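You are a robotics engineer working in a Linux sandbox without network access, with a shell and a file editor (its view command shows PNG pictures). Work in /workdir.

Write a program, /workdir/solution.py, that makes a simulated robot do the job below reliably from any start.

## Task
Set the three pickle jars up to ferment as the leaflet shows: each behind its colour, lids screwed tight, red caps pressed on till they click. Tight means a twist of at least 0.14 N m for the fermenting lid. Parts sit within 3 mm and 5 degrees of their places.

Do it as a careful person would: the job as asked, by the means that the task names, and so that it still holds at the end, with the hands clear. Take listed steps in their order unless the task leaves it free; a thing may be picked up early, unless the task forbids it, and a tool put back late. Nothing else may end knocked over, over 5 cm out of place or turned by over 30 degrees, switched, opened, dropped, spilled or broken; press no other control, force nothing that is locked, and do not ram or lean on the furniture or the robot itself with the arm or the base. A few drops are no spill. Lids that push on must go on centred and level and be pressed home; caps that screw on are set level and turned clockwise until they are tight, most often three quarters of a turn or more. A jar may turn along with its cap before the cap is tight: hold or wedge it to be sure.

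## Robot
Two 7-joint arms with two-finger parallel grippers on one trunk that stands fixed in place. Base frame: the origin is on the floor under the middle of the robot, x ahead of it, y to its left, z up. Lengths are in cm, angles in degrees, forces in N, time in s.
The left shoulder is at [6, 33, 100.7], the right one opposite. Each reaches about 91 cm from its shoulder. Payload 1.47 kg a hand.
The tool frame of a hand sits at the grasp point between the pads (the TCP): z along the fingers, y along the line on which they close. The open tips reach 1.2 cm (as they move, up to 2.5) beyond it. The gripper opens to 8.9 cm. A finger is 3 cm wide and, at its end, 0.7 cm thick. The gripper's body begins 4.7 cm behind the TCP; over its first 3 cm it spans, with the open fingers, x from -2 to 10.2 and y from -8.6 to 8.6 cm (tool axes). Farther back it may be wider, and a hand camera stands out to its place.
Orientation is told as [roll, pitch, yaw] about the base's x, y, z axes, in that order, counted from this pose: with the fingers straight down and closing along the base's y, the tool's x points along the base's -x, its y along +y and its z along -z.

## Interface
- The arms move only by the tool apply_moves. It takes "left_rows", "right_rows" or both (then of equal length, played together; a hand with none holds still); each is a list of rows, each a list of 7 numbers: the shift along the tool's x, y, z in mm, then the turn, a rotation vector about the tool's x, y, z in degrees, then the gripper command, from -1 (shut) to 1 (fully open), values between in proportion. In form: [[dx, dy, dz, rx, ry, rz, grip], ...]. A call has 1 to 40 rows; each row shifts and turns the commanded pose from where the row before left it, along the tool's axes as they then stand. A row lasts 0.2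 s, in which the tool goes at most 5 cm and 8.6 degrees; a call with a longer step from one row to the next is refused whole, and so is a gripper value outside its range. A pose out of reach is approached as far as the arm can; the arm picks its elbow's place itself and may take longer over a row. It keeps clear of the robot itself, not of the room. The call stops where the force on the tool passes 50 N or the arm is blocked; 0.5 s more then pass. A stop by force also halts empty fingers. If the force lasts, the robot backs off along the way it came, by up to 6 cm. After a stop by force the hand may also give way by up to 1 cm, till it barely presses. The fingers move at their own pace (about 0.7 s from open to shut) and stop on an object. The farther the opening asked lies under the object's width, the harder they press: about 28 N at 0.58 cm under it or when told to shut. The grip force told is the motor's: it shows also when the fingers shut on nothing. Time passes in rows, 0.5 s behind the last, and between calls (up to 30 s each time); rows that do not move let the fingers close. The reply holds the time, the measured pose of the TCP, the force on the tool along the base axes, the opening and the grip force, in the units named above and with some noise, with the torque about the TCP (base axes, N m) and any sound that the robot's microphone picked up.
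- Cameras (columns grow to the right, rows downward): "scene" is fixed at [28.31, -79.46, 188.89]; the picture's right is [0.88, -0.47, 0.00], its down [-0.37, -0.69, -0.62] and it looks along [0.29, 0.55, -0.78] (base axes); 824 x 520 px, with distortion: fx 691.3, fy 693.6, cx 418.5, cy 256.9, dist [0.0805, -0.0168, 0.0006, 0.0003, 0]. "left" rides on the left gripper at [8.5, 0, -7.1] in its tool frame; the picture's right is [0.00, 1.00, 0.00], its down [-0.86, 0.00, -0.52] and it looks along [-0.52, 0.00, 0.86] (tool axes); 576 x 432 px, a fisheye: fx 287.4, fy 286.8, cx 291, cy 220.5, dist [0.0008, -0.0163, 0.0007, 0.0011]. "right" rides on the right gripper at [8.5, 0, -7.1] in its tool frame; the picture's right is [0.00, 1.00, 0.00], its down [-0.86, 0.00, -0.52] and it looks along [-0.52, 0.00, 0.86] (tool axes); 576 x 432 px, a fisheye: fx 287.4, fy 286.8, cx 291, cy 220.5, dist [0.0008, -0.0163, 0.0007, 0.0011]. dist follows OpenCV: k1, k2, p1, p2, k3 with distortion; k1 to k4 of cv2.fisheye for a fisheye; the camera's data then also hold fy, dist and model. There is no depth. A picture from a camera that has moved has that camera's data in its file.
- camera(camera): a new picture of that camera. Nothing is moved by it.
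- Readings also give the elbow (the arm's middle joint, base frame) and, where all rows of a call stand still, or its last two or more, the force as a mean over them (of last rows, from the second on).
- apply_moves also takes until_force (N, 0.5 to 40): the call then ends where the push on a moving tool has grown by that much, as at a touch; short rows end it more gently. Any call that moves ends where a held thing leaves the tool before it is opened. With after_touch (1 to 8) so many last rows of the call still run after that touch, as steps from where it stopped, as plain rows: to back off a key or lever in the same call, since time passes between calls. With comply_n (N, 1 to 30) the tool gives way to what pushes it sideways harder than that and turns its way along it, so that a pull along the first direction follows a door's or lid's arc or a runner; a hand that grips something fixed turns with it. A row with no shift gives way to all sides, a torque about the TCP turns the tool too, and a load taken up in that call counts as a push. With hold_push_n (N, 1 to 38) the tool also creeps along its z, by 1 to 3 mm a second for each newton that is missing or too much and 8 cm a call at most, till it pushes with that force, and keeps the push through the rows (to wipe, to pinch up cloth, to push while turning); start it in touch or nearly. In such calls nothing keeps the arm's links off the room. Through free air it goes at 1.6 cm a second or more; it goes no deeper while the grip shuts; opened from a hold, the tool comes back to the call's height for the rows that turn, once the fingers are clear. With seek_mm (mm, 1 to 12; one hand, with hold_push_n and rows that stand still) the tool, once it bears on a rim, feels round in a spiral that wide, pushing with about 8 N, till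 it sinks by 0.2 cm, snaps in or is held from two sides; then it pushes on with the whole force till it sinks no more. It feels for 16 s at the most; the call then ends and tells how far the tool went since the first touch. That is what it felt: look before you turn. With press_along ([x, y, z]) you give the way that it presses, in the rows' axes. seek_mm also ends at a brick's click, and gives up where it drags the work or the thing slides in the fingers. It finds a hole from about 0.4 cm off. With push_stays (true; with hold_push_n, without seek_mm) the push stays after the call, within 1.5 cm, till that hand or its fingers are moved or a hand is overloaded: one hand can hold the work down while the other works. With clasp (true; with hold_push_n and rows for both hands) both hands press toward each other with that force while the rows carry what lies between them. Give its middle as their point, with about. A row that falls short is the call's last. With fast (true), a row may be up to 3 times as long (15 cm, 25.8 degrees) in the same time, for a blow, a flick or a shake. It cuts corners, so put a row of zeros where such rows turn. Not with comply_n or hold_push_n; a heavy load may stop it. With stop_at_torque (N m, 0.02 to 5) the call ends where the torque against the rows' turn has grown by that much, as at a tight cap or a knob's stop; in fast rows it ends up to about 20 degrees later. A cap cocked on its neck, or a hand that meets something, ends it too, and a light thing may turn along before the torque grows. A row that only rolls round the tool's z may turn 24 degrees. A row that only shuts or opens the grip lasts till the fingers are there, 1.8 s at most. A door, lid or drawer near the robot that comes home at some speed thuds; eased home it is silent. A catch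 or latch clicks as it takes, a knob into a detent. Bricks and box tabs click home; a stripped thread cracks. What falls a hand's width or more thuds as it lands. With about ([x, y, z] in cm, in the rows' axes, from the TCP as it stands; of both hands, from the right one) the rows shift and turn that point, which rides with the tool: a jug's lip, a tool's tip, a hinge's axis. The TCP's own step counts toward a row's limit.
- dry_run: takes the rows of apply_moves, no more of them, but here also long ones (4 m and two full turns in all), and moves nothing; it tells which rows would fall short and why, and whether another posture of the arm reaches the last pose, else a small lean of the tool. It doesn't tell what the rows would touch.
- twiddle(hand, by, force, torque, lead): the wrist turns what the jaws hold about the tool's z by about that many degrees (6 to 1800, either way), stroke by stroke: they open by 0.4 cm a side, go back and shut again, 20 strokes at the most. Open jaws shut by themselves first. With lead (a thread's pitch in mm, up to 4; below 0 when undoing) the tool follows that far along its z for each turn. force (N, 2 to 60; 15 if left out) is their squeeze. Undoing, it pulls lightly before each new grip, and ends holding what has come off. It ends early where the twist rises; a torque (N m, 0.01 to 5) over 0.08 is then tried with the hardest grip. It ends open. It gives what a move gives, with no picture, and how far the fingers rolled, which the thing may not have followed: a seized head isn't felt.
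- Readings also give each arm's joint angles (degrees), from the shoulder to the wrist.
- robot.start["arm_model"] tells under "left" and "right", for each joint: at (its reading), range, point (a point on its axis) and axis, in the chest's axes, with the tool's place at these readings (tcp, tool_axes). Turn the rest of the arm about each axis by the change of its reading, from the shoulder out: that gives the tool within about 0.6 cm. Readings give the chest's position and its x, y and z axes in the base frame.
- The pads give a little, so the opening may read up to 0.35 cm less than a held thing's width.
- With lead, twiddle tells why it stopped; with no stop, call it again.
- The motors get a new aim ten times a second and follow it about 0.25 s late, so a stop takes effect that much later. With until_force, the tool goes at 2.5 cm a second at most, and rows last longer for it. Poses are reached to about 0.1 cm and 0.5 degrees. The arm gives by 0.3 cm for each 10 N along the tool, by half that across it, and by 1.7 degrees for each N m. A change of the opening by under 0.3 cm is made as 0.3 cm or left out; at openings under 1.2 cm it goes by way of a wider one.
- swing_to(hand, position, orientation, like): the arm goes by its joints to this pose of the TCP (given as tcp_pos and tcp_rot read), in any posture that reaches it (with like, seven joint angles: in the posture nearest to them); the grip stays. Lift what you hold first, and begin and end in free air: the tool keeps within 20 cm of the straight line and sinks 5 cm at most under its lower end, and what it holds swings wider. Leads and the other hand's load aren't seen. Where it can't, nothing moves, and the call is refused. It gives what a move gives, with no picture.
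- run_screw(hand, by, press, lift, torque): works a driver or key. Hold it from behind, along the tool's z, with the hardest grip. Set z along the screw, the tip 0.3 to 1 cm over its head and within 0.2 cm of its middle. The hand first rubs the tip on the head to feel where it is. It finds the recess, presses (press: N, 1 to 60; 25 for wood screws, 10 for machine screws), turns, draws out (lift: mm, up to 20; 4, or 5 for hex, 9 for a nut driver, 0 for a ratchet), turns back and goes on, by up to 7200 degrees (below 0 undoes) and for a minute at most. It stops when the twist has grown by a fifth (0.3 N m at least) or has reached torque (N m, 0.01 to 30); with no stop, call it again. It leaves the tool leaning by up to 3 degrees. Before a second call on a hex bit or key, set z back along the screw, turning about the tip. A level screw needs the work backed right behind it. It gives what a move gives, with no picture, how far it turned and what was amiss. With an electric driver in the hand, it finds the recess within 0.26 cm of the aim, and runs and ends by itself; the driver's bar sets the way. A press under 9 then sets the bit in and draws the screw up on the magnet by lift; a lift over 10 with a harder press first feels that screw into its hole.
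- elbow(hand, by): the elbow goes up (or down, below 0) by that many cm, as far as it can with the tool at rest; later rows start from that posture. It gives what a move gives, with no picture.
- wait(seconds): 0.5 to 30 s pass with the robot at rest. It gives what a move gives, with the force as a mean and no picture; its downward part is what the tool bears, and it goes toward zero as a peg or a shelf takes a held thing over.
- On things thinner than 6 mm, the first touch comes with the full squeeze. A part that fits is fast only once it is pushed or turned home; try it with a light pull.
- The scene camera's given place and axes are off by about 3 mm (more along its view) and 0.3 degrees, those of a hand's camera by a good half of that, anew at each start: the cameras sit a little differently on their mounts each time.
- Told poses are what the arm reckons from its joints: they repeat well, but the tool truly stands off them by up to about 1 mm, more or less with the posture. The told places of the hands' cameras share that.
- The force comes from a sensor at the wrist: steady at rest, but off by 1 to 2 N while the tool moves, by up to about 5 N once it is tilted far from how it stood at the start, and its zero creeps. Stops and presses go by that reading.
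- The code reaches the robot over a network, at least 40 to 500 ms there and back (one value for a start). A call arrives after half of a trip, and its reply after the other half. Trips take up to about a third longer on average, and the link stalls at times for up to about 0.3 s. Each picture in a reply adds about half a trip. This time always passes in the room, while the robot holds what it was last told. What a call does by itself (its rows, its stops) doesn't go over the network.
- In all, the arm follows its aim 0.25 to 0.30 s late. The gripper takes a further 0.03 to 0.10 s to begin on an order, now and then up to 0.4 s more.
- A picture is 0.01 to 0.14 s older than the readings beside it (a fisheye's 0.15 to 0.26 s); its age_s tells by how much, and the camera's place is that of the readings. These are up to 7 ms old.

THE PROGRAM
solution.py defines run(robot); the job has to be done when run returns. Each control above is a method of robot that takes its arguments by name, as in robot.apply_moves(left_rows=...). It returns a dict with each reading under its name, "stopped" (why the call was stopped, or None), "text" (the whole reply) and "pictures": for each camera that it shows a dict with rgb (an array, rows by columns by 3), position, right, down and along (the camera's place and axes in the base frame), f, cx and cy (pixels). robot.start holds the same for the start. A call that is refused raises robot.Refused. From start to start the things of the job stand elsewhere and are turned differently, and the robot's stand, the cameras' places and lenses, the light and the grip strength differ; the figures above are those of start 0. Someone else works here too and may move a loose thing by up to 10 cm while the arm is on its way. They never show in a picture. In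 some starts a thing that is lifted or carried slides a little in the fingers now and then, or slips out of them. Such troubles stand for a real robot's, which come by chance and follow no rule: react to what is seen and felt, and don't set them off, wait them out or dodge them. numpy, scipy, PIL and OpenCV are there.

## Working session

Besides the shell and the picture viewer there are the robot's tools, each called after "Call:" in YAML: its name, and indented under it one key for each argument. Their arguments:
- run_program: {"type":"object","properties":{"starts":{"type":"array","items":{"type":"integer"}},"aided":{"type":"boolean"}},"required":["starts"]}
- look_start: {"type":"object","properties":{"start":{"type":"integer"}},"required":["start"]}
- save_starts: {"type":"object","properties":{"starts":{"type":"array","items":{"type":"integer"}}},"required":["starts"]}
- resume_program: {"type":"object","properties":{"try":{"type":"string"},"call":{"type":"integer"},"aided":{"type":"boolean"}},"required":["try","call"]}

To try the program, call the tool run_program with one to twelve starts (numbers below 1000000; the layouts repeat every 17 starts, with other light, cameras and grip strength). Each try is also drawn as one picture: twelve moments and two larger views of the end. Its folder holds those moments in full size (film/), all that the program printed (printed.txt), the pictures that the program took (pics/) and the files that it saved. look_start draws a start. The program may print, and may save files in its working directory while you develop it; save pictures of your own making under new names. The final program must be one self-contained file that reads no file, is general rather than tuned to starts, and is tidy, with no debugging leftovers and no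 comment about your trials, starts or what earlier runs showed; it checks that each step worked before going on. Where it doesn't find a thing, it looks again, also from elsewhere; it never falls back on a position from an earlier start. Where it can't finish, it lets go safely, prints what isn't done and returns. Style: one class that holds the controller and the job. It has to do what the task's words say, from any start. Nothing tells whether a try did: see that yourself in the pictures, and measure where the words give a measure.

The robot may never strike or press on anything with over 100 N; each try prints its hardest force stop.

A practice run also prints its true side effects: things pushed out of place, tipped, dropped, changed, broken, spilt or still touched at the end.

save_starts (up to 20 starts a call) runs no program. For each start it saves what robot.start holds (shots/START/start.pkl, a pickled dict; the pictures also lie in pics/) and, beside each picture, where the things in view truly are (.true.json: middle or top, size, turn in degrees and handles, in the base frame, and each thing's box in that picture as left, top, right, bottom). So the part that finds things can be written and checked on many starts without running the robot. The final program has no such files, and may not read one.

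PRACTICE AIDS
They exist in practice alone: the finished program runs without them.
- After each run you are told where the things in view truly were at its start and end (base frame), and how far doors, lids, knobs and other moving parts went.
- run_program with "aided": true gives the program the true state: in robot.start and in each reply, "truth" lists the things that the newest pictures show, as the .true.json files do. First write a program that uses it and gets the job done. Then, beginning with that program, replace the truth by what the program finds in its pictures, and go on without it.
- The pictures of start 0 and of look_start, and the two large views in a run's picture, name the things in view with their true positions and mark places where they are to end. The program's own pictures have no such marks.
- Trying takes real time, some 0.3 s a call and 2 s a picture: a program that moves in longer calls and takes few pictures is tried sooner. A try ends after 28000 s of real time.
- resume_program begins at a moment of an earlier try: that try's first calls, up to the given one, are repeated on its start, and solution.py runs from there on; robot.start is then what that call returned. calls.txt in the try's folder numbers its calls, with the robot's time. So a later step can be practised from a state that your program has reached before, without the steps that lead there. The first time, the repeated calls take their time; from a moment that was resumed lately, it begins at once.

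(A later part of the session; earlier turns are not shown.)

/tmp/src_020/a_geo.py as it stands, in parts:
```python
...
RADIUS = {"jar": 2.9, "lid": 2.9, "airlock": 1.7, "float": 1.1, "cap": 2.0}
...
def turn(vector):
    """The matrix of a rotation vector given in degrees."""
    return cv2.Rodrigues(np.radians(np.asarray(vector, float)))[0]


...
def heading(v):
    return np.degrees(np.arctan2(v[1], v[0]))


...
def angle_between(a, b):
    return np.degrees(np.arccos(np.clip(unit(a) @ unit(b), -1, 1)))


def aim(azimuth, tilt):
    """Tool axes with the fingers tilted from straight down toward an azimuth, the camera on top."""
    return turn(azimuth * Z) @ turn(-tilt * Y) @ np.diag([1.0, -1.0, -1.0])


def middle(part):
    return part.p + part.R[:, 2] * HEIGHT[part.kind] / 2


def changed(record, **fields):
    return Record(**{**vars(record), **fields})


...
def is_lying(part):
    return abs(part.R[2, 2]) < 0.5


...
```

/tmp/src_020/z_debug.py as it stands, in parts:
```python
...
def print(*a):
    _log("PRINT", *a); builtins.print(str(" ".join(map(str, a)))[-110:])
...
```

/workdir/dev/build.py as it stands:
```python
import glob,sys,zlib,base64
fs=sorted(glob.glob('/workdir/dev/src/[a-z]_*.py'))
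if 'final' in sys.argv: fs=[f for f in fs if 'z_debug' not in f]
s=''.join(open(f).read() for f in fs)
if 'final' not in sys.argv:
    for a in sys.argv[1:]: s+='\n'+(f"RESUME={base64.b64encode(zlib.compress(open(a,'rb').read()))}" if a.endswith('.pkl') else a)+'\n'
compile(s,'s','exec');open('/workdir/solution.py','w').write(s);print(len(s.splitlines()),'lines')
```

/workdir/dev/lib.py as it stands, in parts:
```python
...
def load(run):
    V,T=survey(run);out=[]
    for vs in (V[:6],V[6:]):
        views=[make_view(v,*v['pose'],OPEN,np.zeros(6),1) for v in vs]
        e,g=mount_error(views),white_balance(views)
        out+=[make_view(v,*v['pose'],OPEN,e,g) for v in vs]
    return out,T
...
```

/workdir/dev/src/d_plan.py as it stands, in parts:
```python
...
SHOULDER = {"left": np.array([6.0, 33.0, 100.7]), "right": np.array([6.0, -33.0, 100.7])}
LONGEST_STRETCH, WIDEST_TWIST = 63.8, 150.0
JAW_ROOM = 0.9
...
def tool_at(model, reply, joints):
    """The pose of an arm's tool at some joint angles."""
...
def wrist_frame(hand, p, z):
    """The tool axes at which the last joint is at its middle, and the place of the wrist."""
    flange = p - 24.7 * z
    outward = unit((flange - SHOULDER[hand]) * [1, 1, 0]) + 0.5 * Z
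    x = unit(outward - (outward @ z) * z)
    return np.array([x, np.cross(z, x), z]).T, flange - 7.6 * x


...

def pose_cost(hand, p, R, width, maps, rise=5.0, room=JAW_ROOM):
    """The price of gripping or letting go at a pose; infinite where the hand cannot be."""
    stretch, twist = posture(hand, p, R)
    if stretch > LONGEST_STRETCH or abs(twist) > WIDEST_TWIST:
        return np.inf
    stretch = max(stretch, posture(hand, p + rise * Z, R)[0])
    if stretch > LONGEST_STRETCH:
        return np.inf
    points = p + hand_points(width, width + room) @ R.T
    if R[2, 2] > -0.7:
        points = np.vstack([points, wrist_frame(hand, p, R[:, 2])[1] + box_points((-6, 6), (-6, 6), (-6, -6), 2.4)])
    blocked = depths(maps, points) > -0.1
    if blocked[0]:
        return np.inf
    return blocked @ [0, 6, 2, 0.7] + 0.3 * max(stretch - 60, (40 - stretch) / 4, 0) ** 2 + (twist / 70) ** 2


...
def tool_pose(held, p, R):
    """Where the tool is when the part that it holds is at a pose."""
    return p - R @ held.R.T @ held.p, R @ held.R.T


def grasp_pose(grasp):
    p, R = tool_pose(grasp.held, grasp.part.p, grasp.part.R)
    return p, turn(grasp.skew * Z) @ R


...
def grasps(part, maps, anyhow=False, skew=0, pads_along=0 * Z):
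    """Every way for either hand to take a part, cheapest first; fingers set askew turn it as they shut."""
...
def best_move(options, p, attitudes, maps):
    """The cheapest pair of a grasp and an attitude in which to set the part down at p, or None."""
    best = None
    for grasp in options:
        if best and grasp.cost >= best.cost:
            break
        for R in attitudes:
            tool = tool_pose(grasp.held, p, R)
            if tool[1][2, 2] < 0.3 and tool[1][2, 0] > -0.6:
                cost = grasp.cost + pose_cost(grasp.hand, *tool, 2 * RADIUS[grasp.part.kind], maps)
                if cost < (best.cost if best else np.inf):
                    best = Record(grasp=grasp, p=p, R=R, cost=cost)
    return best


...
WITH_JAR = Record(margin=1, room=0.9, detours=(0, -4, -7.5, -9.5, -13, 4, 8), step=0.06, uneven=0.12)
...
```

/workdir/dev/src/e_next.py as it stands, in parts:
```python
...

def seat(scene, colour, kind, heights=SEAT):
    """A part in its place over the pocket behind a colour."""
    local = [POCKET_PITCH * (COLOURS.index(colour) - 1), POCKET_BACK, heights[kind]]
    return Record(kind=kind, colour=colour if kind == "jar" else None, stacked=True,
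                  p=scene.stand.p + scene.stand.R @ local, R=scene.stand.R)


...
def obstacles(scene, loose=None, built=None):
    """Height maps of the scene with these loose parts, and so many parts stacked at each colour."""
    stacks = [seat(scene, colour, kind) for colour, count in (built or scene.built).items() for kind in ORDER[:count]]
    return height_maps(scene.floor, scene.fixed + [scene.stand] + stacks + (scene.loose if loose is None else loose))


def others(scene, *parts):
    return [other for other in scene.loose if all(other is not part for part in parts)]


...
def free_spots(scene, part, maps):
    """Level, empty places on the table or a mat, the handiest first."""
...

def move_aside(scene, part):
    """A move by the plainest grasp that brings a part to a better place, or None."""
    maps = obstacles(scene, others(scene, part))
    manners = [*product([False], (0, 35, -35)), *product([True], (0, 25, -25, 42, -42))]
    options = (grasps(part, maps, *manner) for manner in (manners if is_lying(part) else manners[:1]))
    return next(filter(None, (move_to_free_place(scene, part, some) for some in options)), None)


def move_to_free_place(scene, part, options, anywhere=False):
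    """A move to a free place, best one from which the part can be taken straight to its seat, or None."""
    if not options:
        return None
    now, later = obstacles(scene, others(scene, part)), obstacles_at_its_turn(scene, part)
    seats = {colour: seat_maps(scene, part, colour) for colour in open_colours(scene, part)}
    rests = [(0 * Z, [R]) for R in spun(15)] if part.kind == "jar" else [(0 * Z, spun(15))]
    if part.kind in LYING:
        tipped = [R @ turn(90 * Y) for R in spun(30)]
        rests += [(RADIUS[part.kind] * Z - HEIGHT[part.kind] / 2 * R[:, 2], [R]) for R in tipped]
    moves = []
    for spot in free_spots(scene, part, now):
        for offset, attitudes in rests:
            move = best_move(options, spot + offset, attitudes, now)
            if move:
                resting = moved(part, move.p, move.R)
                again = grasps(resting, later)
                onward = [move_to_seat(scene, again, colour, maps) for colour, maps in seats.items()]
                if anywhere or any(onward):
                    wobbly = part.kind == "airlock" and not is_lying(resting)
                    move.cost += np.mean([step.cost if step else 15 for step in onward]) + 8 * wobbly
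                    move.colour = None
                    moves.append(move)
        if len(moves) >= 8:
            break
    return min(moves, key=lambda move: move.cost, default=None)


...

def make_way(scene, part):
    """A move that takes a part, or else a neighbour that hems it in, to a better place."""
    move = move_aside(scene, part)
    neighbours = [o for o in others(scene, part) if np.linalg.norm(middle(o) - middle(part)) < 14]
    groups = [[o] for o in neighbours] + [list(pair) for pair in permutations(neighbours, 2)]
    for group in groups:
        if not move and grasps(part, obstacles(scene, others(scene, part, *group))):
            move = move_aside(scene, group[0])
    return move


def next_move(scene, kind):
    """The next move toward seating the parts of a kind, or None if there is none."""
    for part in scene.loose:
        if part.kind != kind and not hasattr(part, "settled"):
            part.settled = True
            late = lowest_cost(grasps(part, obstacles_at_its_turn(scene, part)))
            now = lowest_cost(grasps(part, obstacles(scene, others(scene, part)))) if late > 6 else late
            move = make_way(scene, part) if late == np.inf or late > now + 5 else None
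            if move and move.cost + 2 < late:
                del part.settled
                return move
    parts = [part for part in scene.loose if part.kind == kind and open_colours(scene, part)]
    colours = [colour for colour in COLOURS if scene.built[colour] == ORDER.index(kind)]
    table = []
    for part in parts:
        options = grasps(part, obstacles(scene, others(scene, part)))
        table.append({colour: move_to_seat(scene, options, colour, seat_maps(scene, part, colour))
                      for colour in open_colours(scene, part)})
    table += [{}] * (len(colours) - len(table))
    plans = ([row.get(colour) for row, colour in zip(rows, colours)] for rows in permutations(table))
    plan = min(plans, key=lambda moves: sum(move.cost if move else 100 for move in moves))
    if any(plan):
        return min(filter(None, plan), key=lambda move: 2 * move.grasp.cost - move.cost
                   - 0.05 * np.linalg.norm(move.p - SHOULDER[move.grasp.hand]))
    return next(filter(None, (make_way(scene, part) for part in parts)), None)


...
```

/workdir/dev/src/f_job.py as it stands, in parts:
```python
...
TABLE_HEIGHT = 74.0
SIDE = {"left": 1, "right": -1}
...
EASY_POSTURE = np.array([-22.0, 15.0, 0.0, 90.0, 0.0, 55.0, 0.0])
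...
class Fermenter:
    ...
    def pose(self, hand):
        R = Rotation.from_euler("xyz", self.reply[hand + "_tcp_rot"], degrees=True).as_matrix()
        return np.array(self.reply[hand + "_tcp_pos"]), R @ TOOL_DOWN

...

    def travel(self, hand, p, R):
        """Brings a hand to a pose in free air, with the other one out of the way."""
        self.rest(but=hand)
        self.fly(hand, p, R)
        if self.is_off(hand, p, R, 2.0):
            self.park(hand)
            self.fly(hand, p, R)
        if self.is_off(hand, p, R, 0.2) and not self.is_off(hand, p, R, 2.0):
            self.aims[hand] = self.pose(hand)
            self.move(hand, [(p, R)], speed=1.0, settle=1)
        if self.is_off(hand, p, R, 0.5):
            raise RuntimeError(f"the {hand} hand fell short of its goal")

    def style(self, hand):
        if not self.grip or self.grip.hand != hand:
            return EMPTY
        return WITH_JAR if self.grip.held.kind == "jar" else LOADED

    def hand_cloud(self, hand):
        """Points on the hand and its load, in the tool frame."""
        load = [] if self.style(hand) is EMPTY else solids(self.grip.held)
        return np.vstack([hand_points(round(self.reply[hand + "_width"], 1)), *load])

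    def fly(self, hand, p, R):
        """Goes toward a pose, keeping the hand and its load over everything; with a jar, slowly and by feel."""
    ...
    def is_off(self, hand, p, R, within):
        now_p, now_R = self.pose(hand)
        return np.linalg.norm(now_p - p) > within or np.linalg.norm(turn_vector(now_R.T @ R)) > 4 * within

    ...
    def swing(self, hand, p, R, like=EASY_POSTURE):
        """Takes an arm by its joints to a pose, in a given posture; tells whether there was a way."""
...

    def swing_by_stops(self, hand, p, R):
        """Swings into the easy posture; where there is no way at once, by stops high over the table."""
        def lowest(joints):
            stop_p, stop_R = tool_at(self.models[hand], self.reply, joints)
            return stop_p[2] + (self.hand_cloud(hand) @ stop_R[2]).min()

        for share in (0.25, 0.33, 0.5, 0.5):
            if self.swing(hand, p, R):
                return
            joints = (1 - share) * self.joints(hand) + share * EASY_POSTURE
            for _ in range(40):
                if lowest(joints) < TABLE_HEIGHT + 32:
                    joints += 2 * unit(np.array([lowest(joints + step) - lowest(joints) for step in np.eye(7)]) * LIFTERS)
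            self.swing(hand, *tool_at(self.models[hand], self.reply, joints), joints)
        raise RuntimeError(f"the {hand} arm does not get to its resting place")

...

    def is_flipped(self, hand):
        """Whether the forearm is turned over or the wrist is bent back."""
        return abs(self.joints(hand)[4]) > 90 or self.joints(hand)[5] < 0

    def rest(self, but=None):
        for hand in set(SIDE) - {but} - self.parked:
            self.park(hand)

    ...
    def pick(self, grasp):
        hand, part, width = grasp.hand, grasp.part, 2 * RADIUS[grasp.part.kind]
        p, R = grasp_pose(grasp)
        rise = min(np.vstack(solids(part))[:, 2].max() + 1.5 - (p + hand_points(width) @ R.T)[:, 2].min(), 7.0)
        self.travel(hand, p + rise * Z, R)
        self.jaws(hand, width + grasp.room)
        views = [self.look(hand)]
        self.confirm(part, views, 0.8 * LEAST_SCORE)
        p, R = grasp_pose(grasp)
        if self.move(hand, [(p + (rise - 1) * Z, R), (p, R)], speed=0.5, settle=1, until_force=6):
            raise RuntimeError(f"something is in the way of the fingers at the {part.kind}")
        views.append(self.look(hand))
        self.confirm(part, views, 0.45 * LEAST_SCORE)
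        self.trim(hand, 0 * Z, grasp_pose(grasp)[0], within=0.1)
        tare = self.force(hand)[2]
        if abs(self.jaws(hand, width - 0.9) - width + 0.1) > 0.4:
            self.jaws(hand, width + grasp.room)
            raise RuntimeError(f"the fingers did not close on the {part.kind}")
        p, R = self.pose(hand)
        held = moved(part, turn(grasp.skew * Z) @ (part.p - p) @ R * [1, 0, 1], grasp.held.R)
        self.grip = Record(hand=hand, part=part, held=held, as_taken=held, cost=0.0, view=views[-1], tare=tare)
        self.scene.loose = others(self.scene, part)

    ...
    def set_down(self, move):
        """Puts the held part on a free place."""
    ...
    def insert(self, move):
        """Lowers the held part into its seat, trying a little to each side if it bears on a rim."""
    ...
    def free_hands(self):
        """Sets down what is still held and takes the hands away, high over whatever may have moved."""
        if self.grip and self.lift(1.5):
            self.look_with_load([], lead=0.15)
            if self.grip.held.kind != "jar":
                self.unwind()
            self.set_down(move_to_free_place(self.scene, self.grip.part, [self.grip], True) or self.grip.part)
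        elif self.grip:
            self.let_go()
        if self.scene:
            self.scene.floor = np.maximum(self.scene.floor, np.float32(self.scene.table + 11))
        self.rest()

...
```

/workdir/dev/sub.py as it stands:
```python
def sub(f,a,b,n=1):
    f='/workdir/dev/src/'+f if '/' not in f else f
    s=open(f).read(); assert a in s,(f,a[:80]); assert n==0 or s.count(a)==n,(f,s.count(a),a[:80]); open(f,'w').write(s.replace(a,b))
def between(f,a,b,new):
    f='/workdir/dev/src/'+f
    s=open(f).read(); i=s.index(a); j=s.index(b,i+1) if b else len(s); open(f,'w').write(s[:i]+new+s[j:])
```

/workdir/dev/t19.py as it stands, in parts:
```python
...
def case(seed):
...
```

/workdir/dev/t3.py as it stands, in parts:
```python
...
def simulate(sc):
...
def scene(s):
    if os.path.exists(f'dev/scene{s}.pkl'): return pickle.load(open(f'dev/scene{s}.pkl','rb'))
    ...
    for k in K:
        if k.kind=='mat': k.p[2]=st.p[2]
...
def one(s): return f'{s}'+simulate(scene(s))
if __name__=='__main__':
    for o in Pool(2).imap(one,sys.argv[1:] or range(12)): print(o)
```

```bash
cd /workdir && sed 's/, / /g; s/  */ /g; s/ T \[[^]]*\]//; s/ F \[[^]]*\]//; s/hand out of reach approached as far as the//' runs/029_start0/log.txt | cut -c1-900
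```

```text
 .1 t4 sw l0 [ 60.97 56.07 104.02] [0.2 10.0 -158.0] w 8.88 q [-21 15 -3 89 1 66 -2] 
 .2 t8 sw r0 [ 61. -56.01 104.03] [-0.2 10.0 157.7] w 8.88 q [-21 15 -2 89 1 66 -1] 
DRY 4 0.49051570892333984 {'stopped': None 'text': 'every row is in reach' 'every row is in reach': '' 'truth': [{'name': 'jar stand' 'centre': [70.0 0.9 75.7] 'size': [25.0 11.0 3.4] 'yaw': -93.0 'tilt': 0 'foot_top_z': [74.0 77.4]} {'name': 'red cabbage jar' 'centre': [75.6 21.5 80.0] 'size': [5.8 5.8 10.0] 'yaw': -89.0 'tilt': 0 'foot_top_z': [75.0 85.0]} {'name': 'airlock' 'centre': [56.6 -18.3 78.7] 'size': [3.4 3.4 9.4] 'yaw': -41.0 'tilt': 0 'foot_top_z': [74.0 83.4]} {'name': 'airlock float' 'centre': [79.6 4.5 75.8] 'size': [2.2 2.2 3.6] 'yaw': -83.0 'tilt': 0 'foot_top_z': [74.0 77.6]} {'name': 'carrot jar' 'centre': [75.4 39.9 80.0] 'size': [5.8 5.8 10.0] 'yaw': -89.0 'tilt': 0 'foot_top_z': [75.0 85.0]} {'name': 'airlock' 'centre': [84.2 -26.4 78.7] 'size': [3.4 3.4 9.4] 'yaw': 172.0 'tilt': 0 'foot_top_z': [74.0 83.4]} {'name': 'airlock float' 'centre': [70.1 -27.6 76.8] 'si
DRY 12 0.46453332901000977 {'stopped': None 'text': 'every row is in reach' 'every row is in reach': '' 'truth': [{'name': 'jar stand' 'centre': [70.0 0.9 75.7] 'size': [25.0 11.0 3.4] 'yaw': -93.0 'tilt': 0 'foot_top_z': [74.0 77.4]} {'name': 'red cabbage jar' 'centre': [75.6 21.5 80.0] 'size': [5.8 5.8 10.0] 'yaw': -89.0 'tilt': 0 'foot_top_z': [75.0 85.0]} {'name': 'airlock' 'centre': [56.6 -18.3 78.7] 'size': [3.4 3.4 9.4] 'yaw': -41.0 'tilt': 0 'foot_top_z': [74.0 83.4]} {'name': 'airlock float' 'centre': [79.6 4.5 75.8] 'size': [2.2 2.2 3.6] 'yaw': -83.0 'tilt': 0 'foot_top_z': [74.0 77.6]} {'name': 'carrot jar' 'centre': [75.4 39.9 80.0] 'size': [5.8 5.8 10.0] 'yaw': -89.0 'tilt': 0 'foot_top_z': [75.0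 85.0]} {'name': 'airlock' 'centre': [84.2 -26.4 78.7] 'size': [3.4 3.4 9.4] 'yaw': 172.0 'tilt': 0 'foot_top_z': [74.0 83.4]} {'name': 'airlock float' 'centre': [70.1 -27.6 76.8] 's
 .3 t12 ap r17 [ 69.89 -36.58 99.9 ] [0.4 77.9 -179.4] w 8.88 q [-5 10 1 120 172 28 -174] 
 .4 t18 ap r22 [71.76 6.8 99.71] [5.1 68.3 -174.3] w 8.88 q [50 69 -12 28 126 -46 -105] {'right  ': 'row 20 (row 20: the arm is stretched; short by 1.0 cm and 1.0 degrees)'}
PARK
 .5 t26 ap r32 [ 60.97 -55.96 103.83] [-0.3 59.9 157.8] w 8.88 q [68 30 -92 124 112 18 -87] 
 .6 t29 sw r0 [ 60.95 -56. 104.08] [0.1 10.2 158.0] w 8.88 q [-22 15 -1 89 0 66 -1] 
DRY 4 0.25108790397644043 {'stopped': None 'text': 'every row is in reach' 'every row is in reach': '' 'truth': [{'name': 'jar stand' 'centre': [70.0 0.9 75.7] 'size': [25.0 11.0 3.4] 'yaw': -93.0 'tilt': 0 'foot_top_z': [74.0 77.4]} {'name': 'red cabbage jar' 'centre': [75.6 21.5 80.0] 'size': [5.8 5.8 10.0] 'yaw': -89.0 'tilt': 0 'foot_top_z': [75.0 85.0]} {'name': 'airlock' 'centre': [56.6 -18.3 78.7] 'size': [3.4 3.4 9.4] 'yaw': -41.0 'tilt': 0 'foot_top_z': [74.0 83.4]} {'name': 'airlock float' 'centre': [79.6 4.5 75.8] 'size': [2.2 2.2 3.6] 'yaw': -83.0 'tilt': 0 'foot_top_z': [74.0 77.6]} {'name': 'carrot jar' 'centre': [75.4 39.9 80.0] 'size': [5.8 5.8 10.0] 'yaw': -89.0 'tilt': 0 'foot_top_z': [75.0 85.0]} {'name': 'airlock' 'centre': [84.2 -26.4 78.7] 'size': [3.4 3.4 9.4] 'yaw': 172.0 'tilt': 0 'foot_top_z': [74.0 83.4]} {'name': 'airlock float' 'centre': [70.1 -27.6 76.8] 'si
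DRY 11 0.4223213195800781 {'stopped': None 'text': 'every row is in reach' 'every row is in reach': '' 'truth': [{'name': 'jar stand' 'centre': [70.0 0.9 75.7] 'size': [25.0 11.0 3.4] 'yaw': -93.0 'tilt': 0 'foot_top_z': [74.0 77.4]} {'name': 'red cabbage jar' 'centre': [75.6 21.5 80.0] 'size': [5.8 5.8 10.0] 'yaw': -89.0 'tilt': 0 'foot_top_z': [75.0 85.0]} {'name': 'airlock' 'centre': [56.6 -18.3 78.7] 'size': [3.4 3.4 9.4] 'yaw': -41.0 'tilt': 0 'foot_top_z': [74.0 83.4]} {'name': 'airlock float' 'centre': [79.6 4.5 75.8] 'size': [2.2 2.2 3.6] 'yaw': -83.0 'tilt': 0 'foot_top_z': [74.0 77.6]} {'name': 'carrot jar' 'centre': [75.4 39.9 80.0] 'size': [5.8 5.8 10.0] 'yaw': -89.0 'tilt': 0 'foot_top_z': [75.0 85.0]} {'name': 'airlock' 'centre': [84.2 -26.4 78.7] 'size': [3.4 3.4 9.4] 'yaw': 172.0 'tilt': 0 'foot_top_z': [74.0 83.4]} {'name': 'airlock float' 'centre': [70.1 -27.6 76.8] 'si
 .7 t34 ap l21 [55.03 35.47 94.98] [0.1 61.9 -179.7] w 8.88 q [-14 -10 12 142 168 15 -168] 
 .8 t40 ap l20 [68.06 -2.01 94.76] [-0.7 41.8 176.4] w 8.88 q [-92 -62 105 93 63 34 -2] 
PARK
 .9 t47 ap l30 [ 60.98 55.95 104.04] [-0.2 10.1 -158.0] w 8.88 q [-147 -38 100 86 42 77 -25] 
 .10 t50 sw l0 [ 61. 56.01 103.91] [0.0 10.1 -157.9] w 8.88 q [-22 15 0 89 0 66 -1] 
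GOTO [ -49. 31. 56. 67. 151. -78. -159.]
 .11 t52 sw r0 [ 76.12 -52.45 116.71] [-13.8 53.0 165.9] w 8.88 q [-27 18 11 86 30 28 -32] 
 .12 t53 sw r0 [ 77.62 -57.64 125.29] [-23.9 77.5 146.9] w 8.88 q [-33 22 23 81 59 2 -62] 
 .13 t55 sw r0 [ 71.97 -64.29 122.47] [-20.0 77.2 129.7] w 8.88 q [-38 24 32 77 91 -24 -95] 
 .14 t56 sw r0 [ 63.58 -61.23 112.31] [2.8 51.9 142.1] w 8.88 q [-43 27 44 72 121 -51 -127] 
 .15 t57 sw r0 [ 54.09 -47.92 107.96] [-2.4 16.4 159.7] w 8.88 q [-50 32 59 67 149 -78 -158] 
PARK
 .16 t62 ap r14 [ 60.97 -55.93 103.92] [0.1 59.9 158.1] w 8.88 q [-92 29 92 125 68 -35 -81] 
 .17 t64 sw r0 [ 61.02 -56.06 104.04] [0.1 9.8 158.0] w 8.88 q [-22 15 -1 88 0 67 -1] 
GOTO [ 93. -73. -85. 136. 21. -70. -84.]
 .18 t66 sw r0 [ 66.82 -50.32 125.31] [14.2 51.9 -175.0] w 8.88 q [-8 -2 -8 99 5 30 -18] 
 .19 t68 sw r0 [ 60.41 -49.83 141. ] [65.4 74.6 -120.3] w 8.88 q [24 -20 -34 108 7 5 -32] 
 .20 t69 sw r0 [ 54.48 -57.6 143.08] [149.8 74.1 -41.1] w 8.88 q [47 -38 -51 118 12 -20 -50] 
 .21 t70 sw r0 [ 56.75 -63.71 128.56] [-170.6 77.6 -10.1] w 8.88 q [70 -55 -68 127 17 -45 -67] 
 .22 t72 sw r0 [ 60.69 -56.15 103.83] [3.2 82.0 160.9] w 8.88 q [93 -73 -85 136 21 -70 -84] 
PARK
 .23 t74 ap r8 [ 61.04 -56.09 104.01] [-0.5 59.9 157.4] w 8.88 q [95 -59 -78 120 65 -60 -101] 
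 .24 t77 sw r0 [ 61.01 -56.02 103.96] [0.0 10.0 157.9] w 8.88 q [-21 15 -2 88 1 66 -1] 
GOTO [ 31. 34. -74. 86. 37. 75. -23.]
 .25 t78 sw r0 [ 63.35 -57.76 101.81] [-1.5 13.7 156.3] w 8.88 q [-12 19 -14 89 7 59 -4] 
 .26 t79 sw r0 [ 62.11 -58.17 99.52] [-1.9 9.6 155.7] w 8.88 q [-2 22 -28 89 14 63 -9] 
 .27 t80 sw r0 [ 61.25 -58.24 99.14] [-1.6 7.5 155.8] w 8.88 q [8 26 -42 88 21 66 -13] 
 .28 t82 sw r0 [ 60.99 -57.52 100.77] [-1.0 7.6 156.5] w 8.88 q [21 30 -60 87 30 71 -18] 
 .29 t83 sw r0 [ 61.27 -55.89 104.38] [-0.3 10.4 158.7] w 8.88 q [32 36 -76 86 39 76 -24] 
PARK
 .30 t85 ap r6 [ 60.99 -55.94 104.03] [0.0 9.9 157.9] w 8.88 q [32 36 -76 86 39 76 -23] 
 .31 t87 sw r0 [ 61.03 -55.98 104.07] [-0.1 9.8 157.9] w 8.88 q [-22 15 -1 88 0 67 -1] 
GOTO [ -19. 20. 38. 125. -170. 52. 170.]
 .32 t88 sw l0 [ 63.51 56.49 101.05] [-20.7 22.6 -153.1] w 8.88 q [-20 16 6 97 -33 54 33] 
 .33 t90 sw l0 [ 65.77 53.94 100.09] [-36.0 40.4 -159.0] w 8.88 q [-19 17 13 104 -67 53 68] 
 .34 t92 sw l0 [ 70.07 46.18 100.4 ] [-45.3 62.0 -178.2] w 8.88 q [-18 18 20 111 -102 52 102] 
 .35 t93 sw l0 [72.6 32.51 99.93] [-44.0 81.1 159.0] w 8.88 q [-19 19 29 118 -136 52 137] 
 .36 t94 sw l0 [68.9 15.4 97.88] [82.6 81.5 -106.6] w 8.88 q [-18 20 37 125 -170 52 170] 
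PARK
 .37 t100 ap l23 [ 61.15 56.16 104.06] [0.0 60.2 -158.3] w 8.88 q [-84 7 56 113 -139 -4 130] 
 .38 t104 sw l0 [ 60.98 56.03 104.01] [-0.2 9.9 -157.9] w 8.88 q [-22 15 -1 88 0 66 -1] 
GOTO [ -10. 58. -60. 26. -124. -90. 166.]
 .39 t105 sw l0 [ 71.16 71.78 118.92] [-3.0 57.3 -137.0] w 8.88 q [-20 24 -12 77 -24 26 33] 
 .40 t107 sw l0 [ 76.27 70.48 130.3 ] [55.4 84.7 -88.4] w 8.88 q [-18 32 -23 64 -50 -3 66] 
 .41 t108 sw l0 [ 79.51 59.21 127.81] [67.1 87.7 -102.2] w 8.88 q [-16 40 -33 52 -75 -31 98] 
 .42 t110 sw l0 [ 74.98 51.66 113.6 ] [12.7 58.9 -171.3] w 8.88 q [-13 49 -47 39 -100 -61 133] 
 .43 t111 sw l0 [ 61.8 52.1 103.08] [1.5 18.0 -161.4] w 8.88 q [-8 58 -64 28 -121 -90 164] 
PARK
 .44 t115 ap l12 [ 60.88 56.01 103.87] [-0.1 59.8 -158.2] w 8.88 q [46 14 -85 129 -60 -25 62] 
 .45 t118 sw l0 [ 61.03 55.98 103.98] [0.0 10.2 -158.1] w 8.88 q [-21 15 -2 89 1 66 -1] 
```

```bash
cd /workdir && export OMP_NUM_THREADS=1 OPENBLAS_NUM_THREADS=1 && python3 - <<'E'
import sys; sys.path.insert(0,'dev')
from sub import *
between('f_job.py','    def travel(self','    def style(self','''    def travel(self, hand, p, R):
        """Brings a hand to a pose in free air, if need be from a fresh posture; the other keeps out of the way."""
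        self.rest(but=hand)
        for _ in range(2):
            self.fly(hand, p, R)
            if self.is_off(hand, p, R, 0.2) and not self.is_off(hand, p, R, 2.0):
                self.aims[hand] = self.pose(hand)
                self.move(hand, [(p, R)], speed=1.0, settle=1)
            if not self.is_off(hand, p, R, 0.5):
                return
            self.park(hand)
        raise RuntimeError(f"the {hand} hand fell short of its goal")

''')
between('f_job.py','    def swing_by_stops(self','    def is_flipped(self','''    def raised(self, hand, joints):
        """Joint angles with the shoulder and the elbow lifted till the hand is high over the table."""
        def lowest(angles):
            p, R = tool_at(self.models[hand], self.reply, angles)
            return p[2] + (self.hand_cloud(hand) @ R[2]).min()

        for _ in range(40):
            if lowest(joints) < TABLE_HEIGHT + 30:
                joints = max((joints + step * np.eye(7)[k] for step, k in product((2, -2), (1, 3))), key=lowest)
        return joints

    def swing_by_stops(self, hand, p, R):
        """Swings into the easy posture; where there is no way at once, by stops on the way."""
        for share in (0.25, 0.33, 0.5, 0.5):
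            if self.swing(hand, p, R):
                return
            joints = self.raised(hand, (1 - share) * self.joints(hand) + share * EASY_POSTURE)
            self.swing(hand, *tool_at(self.models[hand], self.reply, joints), joints)
        raise RuntimeError(f"the {hand} arm does not get to its resting place")

    def park(self, hand, high_up=False):
        """Brings an arm to its resting place, and there into an easy posture; a jar stays upright."""
        p, R = np.array([61.0, 56.0 * SIDE[hand], 104.0]), aim(22 * SIDE[hand], 10)
        if self.style(hand) is WITH_JAR:
            now = self.aims[hand][1]
            R = turn((heading(R[:, 1]) - heading(now[:, 1])) * Z) @ now
            self.fly(hand, p, R)
            if not self.is_flipped(hand):
                self.swing(hand, p, R)
        else:
            if not high_up:
                self.fly(hand, p, aim(22 * SIDE[hand], 60) if self.is_flipped(hand) else R)
            self.swing_by_stops(hand, p, R)
        self.parked.add(hand)

''')
sub('d_plan.py','''def pose_cost(''','''def bends_back(hand, p, R):
    """Whether the hand is so flat beside the forearm that the wrist may end up bent back."""
    arm = wrist_frame(hand, p, R[:, 2])[1] - SHOULDER[hand]
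    cosine = (arm @ arm + FOREARM ** 2 - UPPER_ARM ** 2) / (2 * FOREARM * np.linalg.norm(arm))
    return angle_between(R[:, 2], Z) < max(angle_between(arm, Z) + np.degrees(np.arccos(min(cosine, 1))) + 12, 130)


def reaches_bent_back(hand, p, R):
    x, y, z = (p - FLANGE * R[:, 2] - SHOULDER[hand]) @ R
    return np.hypot(np.hypot(x, y) + WRIST_OFFSET, z) < LONGEST_STRETCH - 1


def pose_cost(''')
sub('d_plan.py','flange = p - 24.7 * z','flange = p - FLANGE * z')
sub('d_plan.py','flange - 7.6 * x','flange - WRIST_OFFSET * x')
sub('d_plan.py','''LONGEST_STRETCH, WIDEST''','''UPPER_ARM, FOREARM, WRIST_OFFSET, FLANGE = 29.8, 35.1, 7.6, 24.7
LONGEST_STRETCH, WIDEST''')
sub('d_plan.py','''        for R in attitudes:
            tool = tool_pose(grasp.held, p, R)
            if tool[1][2, 2] < 0.3 and tool[1][2, 0] > -0.6:
                cost = grasp.cost + pose_cost(grasp.hand, *tool, 2 * RADIUS[grasp.part.kind], maps)
''','''        bent = bends_back(grasp.hand, *grasp_pose(grasp))
        for R in attitudes:
            tool = tool_pose(grasp.held, p, R)
            if tool[1][2, 2] < 0.3 and tool[1][2, 0] > -0.6:
                cost = grasp.cost + pose_cost(grasp.hand, *tool, 2 * RADIUS[grasp.part.kind], maps)
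                if not reaches_bent_back(grasp.hand, *tool) and (bent or bends_back(grasp.hand, *tool)):
                    cost += 8
''')
sub('f_job.py','''as_taken=held, cost=0.0, view=views[-1], tare=tare)''','''as_taken=held, view=views[-1], tare=tare,
                           cost=0.0, skew=0)''')
between('e_next.py','def move_aside(','def move_to_free_place','''def move_aside(scene, part, manners):
    """A move, in the first manner that allows it, that brings a part to a better place, or None."""
    maps = obstacles(scene, others(scene, part))
    options = (grasps(part, maps, *manner) for manner in (manners if is_lying(part) else MANNERS[:1]))
    return next(filter(None, (move_to_free_place(scene, part, some) for some in options)), None)


''')
between('e_next.py','def make_way(','def next_move','''def make_way(scene, part):
    """A move that takes a part, or else a neighbour that hems it in, to a better place by a plain grasp."""
    neighbours = [o for o in others(scene, part) if np.linalg.norm(middle(o) - middle(part)) < 14]
    groups = [[o] for o in neighbours] + [list(pair) for pair in permutations(neighbours, 2)]
    for count, manner in enumerate(MANNERS if is_lying(part) else MANNERS[:1], 1):
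        move = move_aside(scene, part, [manner])
        for group in groups:
            if not move and grasps(part, obstacles(scene, others(scene, part, *group)), *manner):
                move = move_aside(scene, group[0], MANNERS[:count] if is_lying(part) else MANNERS)
        if move:
            return move
    return None


''')
sub('e_next.py','''

def seat(scene''','''
# Manners of taking a lying part, plainest first: whether any hold will do, and how far askew the fingers are.
MANNERS = [*product([False], (0, 35, -35)), *product([True], (0, 25, -25, 42, -42))]


def seat(scene''')
sub('e_next.py','''18.7}

# Manners''','''18.7}
# Manners''')
E
cat > dev/t22.py <<'E'
import sys; sys.path.insert(0,'dev')
from t3 import *
def one(r): return r[-3:]+simulate(pickle.load(open(f'runs/{r}/scene.pkl','rb'))).replace('. ',' ').replace('.]',']')
if __name__=='__main__':
    for o in Pool(2).imap(one,sys.argv[1:]): print(o)
E
python3 dev/t22.py $(cat dev/layouts.txt) 028_start239
```

```text
204 <float[80  5]S>[60  8]S l24:2/3> Jp:l8:1 Jo:l16:10 Jg:l24:11 Lp:l8:1 Lo:l16:1 Lg:l24:2 Ag:l68:0 Ao:r68:1 Ap:r28:6 Fo:r24:1 Fp:l24:1 Fg:r90:2 Cg:r16:1 Co:r24:2 Cp:l24:2 11s
205 Jg:l8:1 Jp:l0:0 Jo:l8:6 Lo:l0:1 Lp:l0:1 Lg:l8:1 Ao:l8:0 <airlock[ 86 -21]L>[58  8]L r126:13/16> Ap:l72:1 <airlock[ 71 -14]L>[58 14]L r102:17/21> Ag:r72:2 Fp:l12:0 Fo:l24:1 Fg:r90:2 Cp:l8:0 Co:l8:1 Cg:l32:4 14s
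206 <airlock[86  5]S>[62  6]S l68:0/9> Jp:l8:1 Jo:l16:18 Jg:l16:2 Lp:l0:0 Lo:l8:0 Lg:l16:1 Ap:l8:0 Ag:l68:0 <airlock[ 72 -27]L>[66 -8]L r136:17/23> Ao:r82:2 Fp:l12:0 Fg:l24:1 Fo:l44:3 Co:l8:0 Cp:l0:0 Cg:l24:2 16s
207 Jp:l8:3 Jo:l8:4 Jg:l24:5 Lo:l8:1 Lp:l8:1 Lg:l16:1 Ap:l8:0 Ag:r68:1 Ao:r82:2 Fg:r12:3 Fp:l12:0 Fo:r24:1 Cg:r16:1 Cp:l16:1 Co:r24:3 9s
208 <airlock[80 -2]S>[ 68 -22]S l68:0/8> Jp:l16:2 Jo:l24:8 Jg:l32:12 Lo:l16:2 Lp:l8:1 Lg:l24:3 Ao:l68:0 Ap:r68:1 Ag:r8:0 Fp:r24:1 Fg:r12:0 Fo:r24:1 Cg:r8:1 Co:r16:1 Cp:r24:2 10s
209 Jp:l16:4 Jo:l8:19 <jar[73 35]S>[60 18]S l8:0/8> Jg:l32:8 Lp:l8:1 Lo:l16:2 Lg:l24:2 Ag:r68:0 Ao:r68:4 Ap:r68:9 Fp:l12:1 Fg:r24:1 Fo:l24:1 Cg:r24:2 Co:l24:2 Cp:l32:5 10s
210 Jg:l8:1 Jp:l8:0 Jo:l16:8 Lo:l0:0 Lp:l0:1 Lg:l8:1 Ao:l8:0 Ap:l8:0 <airlock[86 -8]L>[ 70 -20]L r136:14/17> Ag:r92:3 Fo:r34:3 Fg:r24:2 Fp:l24:1 Cp:l8:0 Co:l8:0 Cg:l16:2 9s
211 Jg:l0:4 Jo:l16:6 Jp:l0:2 Lp:l0:0 Lo:l0:0 Lg:l8:0 Ap:l8:0 Ao:r92:7 Ag:r82:7 Fp:l12:0 Fg:r24:1 Fo:l34:2 Cp:l8:0 Co:l16:1 Cg:r24:2 9s
212 Jp:l8:1 Jo:l0:7 <jar[75 43]S>[58 16]S l8:0/3> Jg:l16:3 Lp:l0:0 Lo:l8:0 Lg:l16:1 Ao:l8:0 Ap:l8:0 <airlock[ 88 -24]L>[58  2]L r126:13/14> Ag:r82:1 Fp:l12:0 Fg:r24:1 Fo:r44:3 Cp:l8:0 Co:l16:1 Cg:r24:3 12s
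213 Jp:l16:2 Jg:l8:1 Jo:l0:4 Lp:l0:1 Lo:l8:0 Lg:l16:1 Ao:r68:0 Ag:r68:0 Ap:r28:7 Fp:l12:0 Fg:r24:1 <float[ 82 -28]L>[56 -4]L r116:5/7> Fo:r82:1 Cg:r16:1 Co:l16:1 Cp:l24:2 10s
214 Jp:l8:5 Jg:l24:3 Jo:l16:8 Lp:l8:1 Lo:l16:1 Lg:l24:2 Ap:r68:0 Ao:r68:4 Ag:r68:5 Fg:r12:1 Fp:l12:0 Fo:l24:1 Cg:r16:1 Cp:l16:1 Co:r24:2 8s
215 Jg:l8:1 Jo:l0:4 Jp:l0:2 Lp:l0:1 Lo:l8:0 Lg:l16:1 Ao:r68:0 Ag:r68:3 <airlock[ 85 -23]L>[56  6]L r114:12/18> Ap:l72:4 Fg:r12:0 Fo:l12:0 Fp:l12:0 Cg:r16:1 Cp:l24:3 Co:r24:4 12s
114 <airlock[79  0]S>[58 12]S r68:0/8> Jo:l8:1 Jg:l24:5 Jp:l8:3 Lo:l8:1 Lp:l8:1 Lg:l16:1 Ap:l8:0 Ag:l68:0 Ao:r68:1 Fo:r24:1 Fp:l12:0 Fg:r24:1 Co:l16:1 Cg:r16:1 Cp:l24:2 12s
115 Jp:l8:1 Jo:l16:10 Jg:l16:10 Lg:l16:2 Lo:l16:2 Lp:l16:2 Ag:l68:0 Ao:l68:0 Ap:l68:0 Fg:r24:1 Fp:l24:1 Fo:r34:2 Cp:l16:2 Cg:r24:2 Co:l32:3 11s
133 Jp:l0:6 Jo:l16:10 Jg:l16:10 Lp:l8:1 Lo:l16:1 Lg:l24:2 Ap:r68:0 Ao:r68:0 Ag:r92:7 Fg:r12:0 Fo:r24:1 Fp:l24:1 Cg:r16:2 Co:r24:3 Cp:l24:2 10s
117 Jp:l0:3 Jo:l16:12 Jg:l16:10 Lp:l0:1 Lo:l8:1 Lg:l16:1 Ap:l8:0 Ag:r68:1 Ao:r102:12 Fg:r24:1 Fp:l34:2 Fo:r44:4 Cg:r16:1 Cp:l16:1 Co:r24:3 10s
118 Jp:l8:1 Jg:l24:5 Jo:l8:6 Lp:l0:0 Lg:l16:2 Lo:l8:1 Ag:l68:0 Ap:r72:5 Ao:r102:7 Fg:r12:1 Fo:r24:1 Fp:r34:4 Cg:r16:1 Cp:l16:1 Co:r24:2 9s
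239 <float[ 68 -10]S>[56  6]S r24:4/5> Jg:l8:1 Jp:l0:0 Jo:l8:5 Lp:l0:1 Lo:l0:1 Lg:l8:1 Ap:l8:0 Ag:l62:8 <airlock[ 86 -21]L>[58 14]L r126:13/17> Ao:l72:2 Fo:l12:0 Fp:l12:0 Fg:r90:2 Cp:l8:0 Co:l8:1 Cg:l32:4 15s
```

```bash
cd /workdir && export OMP_NUM_THREADS=1 OPENBLAS_NUM_THREADS=1 && sed -i '/^LIFTERS/d' dev/src/f_job.py && time timeout 560 python3 dev/t19.py "[*range(400)]" | cut -c1-100
```

```text
airlock 3 of 69 
  22 False [79. -1. 79.]-9 0s 
  232 False [75.  4. 79.]163 1s 
  307 False [79. -1. 79.]4 1s
airlockL 1 of 11 
  42 False [ 72. -15.  77.]-98 cap0/0 cap0/0 cap0/0 cap0/0 cap0/0 20s
cap 0 of 80
float 3 of 77 
  43 False [79. 10. 76.]-128 0s 
  123 False [81.  8. 76.]168 0s 
  338 False [86.  6. 76.]-105 0s
floatL 0 of 3
jar 0 of 80
lid 0 of 80
real	1m15.016s
user	2m16.771s
sys	0m8.528s
```

```bash
cd /workdir && export OMP_NUM_THREADS=1 OPENBLAS_NUM_THREADS=1 && python3 - <<'E'
import sys; sys.path.insert(0,'dev')
from sub import *
sub('e_next.py','if not move and grasps(part, obstacles(scene, others(scene, part, *group)), *manner):','if not move and move_aside(changed(scene, loose=others(scene, *group)), part, [manner]):')
E
time timeout 560 python3 dev/t19.py "[42,*range(1000,1100)]" | cut -c1-100; python3 dev/t22.py 028_start239 025_start205; python3 dev/build.py STATES=1
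```

```text
airlockL 6 of 51 
  42 False [ 72. -15.  77.]-98 cap0/0 cap0/0 cap0/0 cap0/0 cap0/0 53s 
  1002 False [86.  0. 76.]56 2s 
  1024 False [81.  7. 76.]-115 2s 
  1048 False [78. -3. 76.]79 2s 
  1094 False [83.  1. 76.]-48 2s 
  1096 False [87. -2. 76.]50 2s
floatL 5 of 50 
  1031 False [87.  1. 75.]-116 1s 
  1061 False [81. -4. 75.]90 1s 
  1067 False [78. -1. 75.]-69 1s 
  1075 False [86. -1. 75.]93 1s 
  1081 False [ 72. -25.  76.]85 2s
239 <float[ 68 -10]S>[56  6]S r24:4/5> Jg:l8:1 Jp:l0:0 Jo:l8:5 Lp:l0:1 Lo:l0:1 Lg:l8:1 Ap:l8:0 Ag:l62:8 <airlock[ 86 -21]L>[58 14]L r126:13/17> Ao:l72:2 Fo:l12:0 Fp:l12:0 Fg:r90:2 Cp:l8:0 Co:l8:1 Cg:l32:4 19s
205 Jg:l8:1 Jp:l0:0 Jo:l8:6 Lo:l0:1 Lp:l0:1 Lg:l8:1 Ao:l8:0 <airlock[ 86 -21]L>[58  8]L r126:13/16> Ap:l72:1 <airlock[ 71 -14]L>[58 14]L r102:17/21> Ag:r72:2 Fp:l12:0 Fo:l24:1 Fg:r90:2 Cp:l8:0 Co:l8:1 Cg:l32:4 16s
1872 lines
real	1m12.876s
user	2m18.053s
sys	0m4.284s
```

```bash
cd /workdir && export OMP_NUM_THREADS=1 OPENBLAS_NUM_THREADS=1 && cat > /tmp/a.py <<'E'
import sys; sys.path.insert(0,'dev')
from t19 import *
from t3 import simulate
sc,q=case(42);print([(p.kind,middle(p)) for p in sc.loose],sc.built,sc.stand.p)
for i in range(3):
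    m=next_move(sc,'airlock');p=m.grasp.part;print(p.kind,middle(p),m.p,m.grasp.lean,m.grasp.skew,m.colour);sc.loose=others(sc,p)+[changed(p,p=m.p,R=m.R,settled=True)]
E
python3 /tmp/a.py
```

```text
[('cap', array([ 62.76, -23.9 ,  75.86])), ('cap', array([ 61.05, -17.  ,  75.82])), ('cap', array([61.02, -9.51, 75.83])), ('float', array([ 54.63, -21.71,  75.88])), ('float', array([ 67.67, -32.13,  75.88])), ('float', array([ 68.55, -16.94,  76.8 ])), ('airlock', array([ 72.21, -15.13,  76.69]))] {'purple': 3, 'orange': 3, 'green': 2} [66.85 12.69 73.98]
cap [ 62.76 -23.9   75.86] [68.   -8.   74.98] 0 0 None
cap [ 61.05 -17.    75.82] [ 60.   -16.    74.98] 0 0 None
cap [61.02 -9.51 75.83] [60.   -8.   74.98] 0 0 None
```

```bash
cd /workdir && export OMP_NUM_THREADS=1 OPENBLAS_NUM_THREADS=1 && python3 - <<'E'
import sys; sys.path.insert(0,'dev')
from sub import *
sub('e_next.py','def move_aside(scene, part, manners):','def move_aside(scene, part, manners, away_from=None):')
sub('e_next.py','move_to_free_place(scene, part, some) for','move_to_free_place(scene, part, some, away_from) for')
sub('e_next.py','def move_to_free_place(scene, part, options, anywhere=False):','def move_to_free_place(scene, part, options, away_from=None, anywhere=False):')
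sub('e_next.py','''    for spot in free_spots(scene, part, now):
''','''    for spot in free_spots(scene, part, now):
        if away_from and np.linalg.norm((spot - middle(away_from))[:2]) < NEIGHBOURHOOD:
            continue
''')
sub('e_next.py','middle(part)) < 14]','middle(part)) < NEIGHBOURHOOD]')
sub('e_next.py','MANNERS[:count] if is_lying(part) else MANNERS)','MANNERS[:count] if is_lying(part) else MANNERS, part)')
sub('e_next.py','''42, -42))]
''','''42, -42))]
NEIGHBOURHOOD = 14.0
''')
sub('f_job.py','''            self.set_down(move_to_free_place(self.scene, self.grip.part, [self.grip], True) or self.grip.part)
''','''            move = move_to_free_place(self.scene, self.grip.part, [self.grip], anywhere=True)
            self.set_down(move or self.grip.part)
''')
E
python3 dev/t19.py "[42]" v;python3 dev/t22.py 028_start239 025_start209 025_start212; python3 dev/build.py STATES=1
```

```text
airlockL 0 of 1 
  42 True [ 72. -15.  77.]-98 cap0/0 cap16/0 cap0/0 airlock72/35 29s
239 <float[ 68 -10]S>[56  6]S r24:4/5> Jg:l8:1 Jp:l0:0 Jo:l8:5 Lp:l0:1 Lo:l0:1 Lg:l8:1 Ap:l8:0 Ag:l62:8 <airlock[ 86 -21]L>[58 14]L r126:13/17> Ao:l72:2 Fo:l12:0 Fp:l12:0 Fg:r90:2 Cp:l8:0 Co:l8:1 Cg:l32:4 20s
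209 Jp:l16:4 Jo:l8:19 <jar[73 35]S>[60 18]S l8:0/8> Jg:l32:8 Lp:l8:1 Lo:l16:2 Lg:l24:2 Ag:r68:0 Ao:r68:4 Ap:r68:9 Fp:l12:1 Fg:r24:1 Fo:l24:1 Cg:r24:2 Co:l24:2 Cp:l32:5 11s
212 Jp:l8:1 Jo:l0:7 <jar[75 43]S>[58 16]S l8:0/3> Jg:l16:3 Lp:l0:0 Lo:l8:0 Lg:l16:1 Ao:l8:0 Ap:l8:0 <airlock[ 88 -24]L>[58  2]L r126:13/14> Ag:r82:1 Fp:l12:0 Fg:r24:1 Fo:r44:3 Cp:l8:0 Co:l16:1 Cg:r24:3 15s
1876 lines
```

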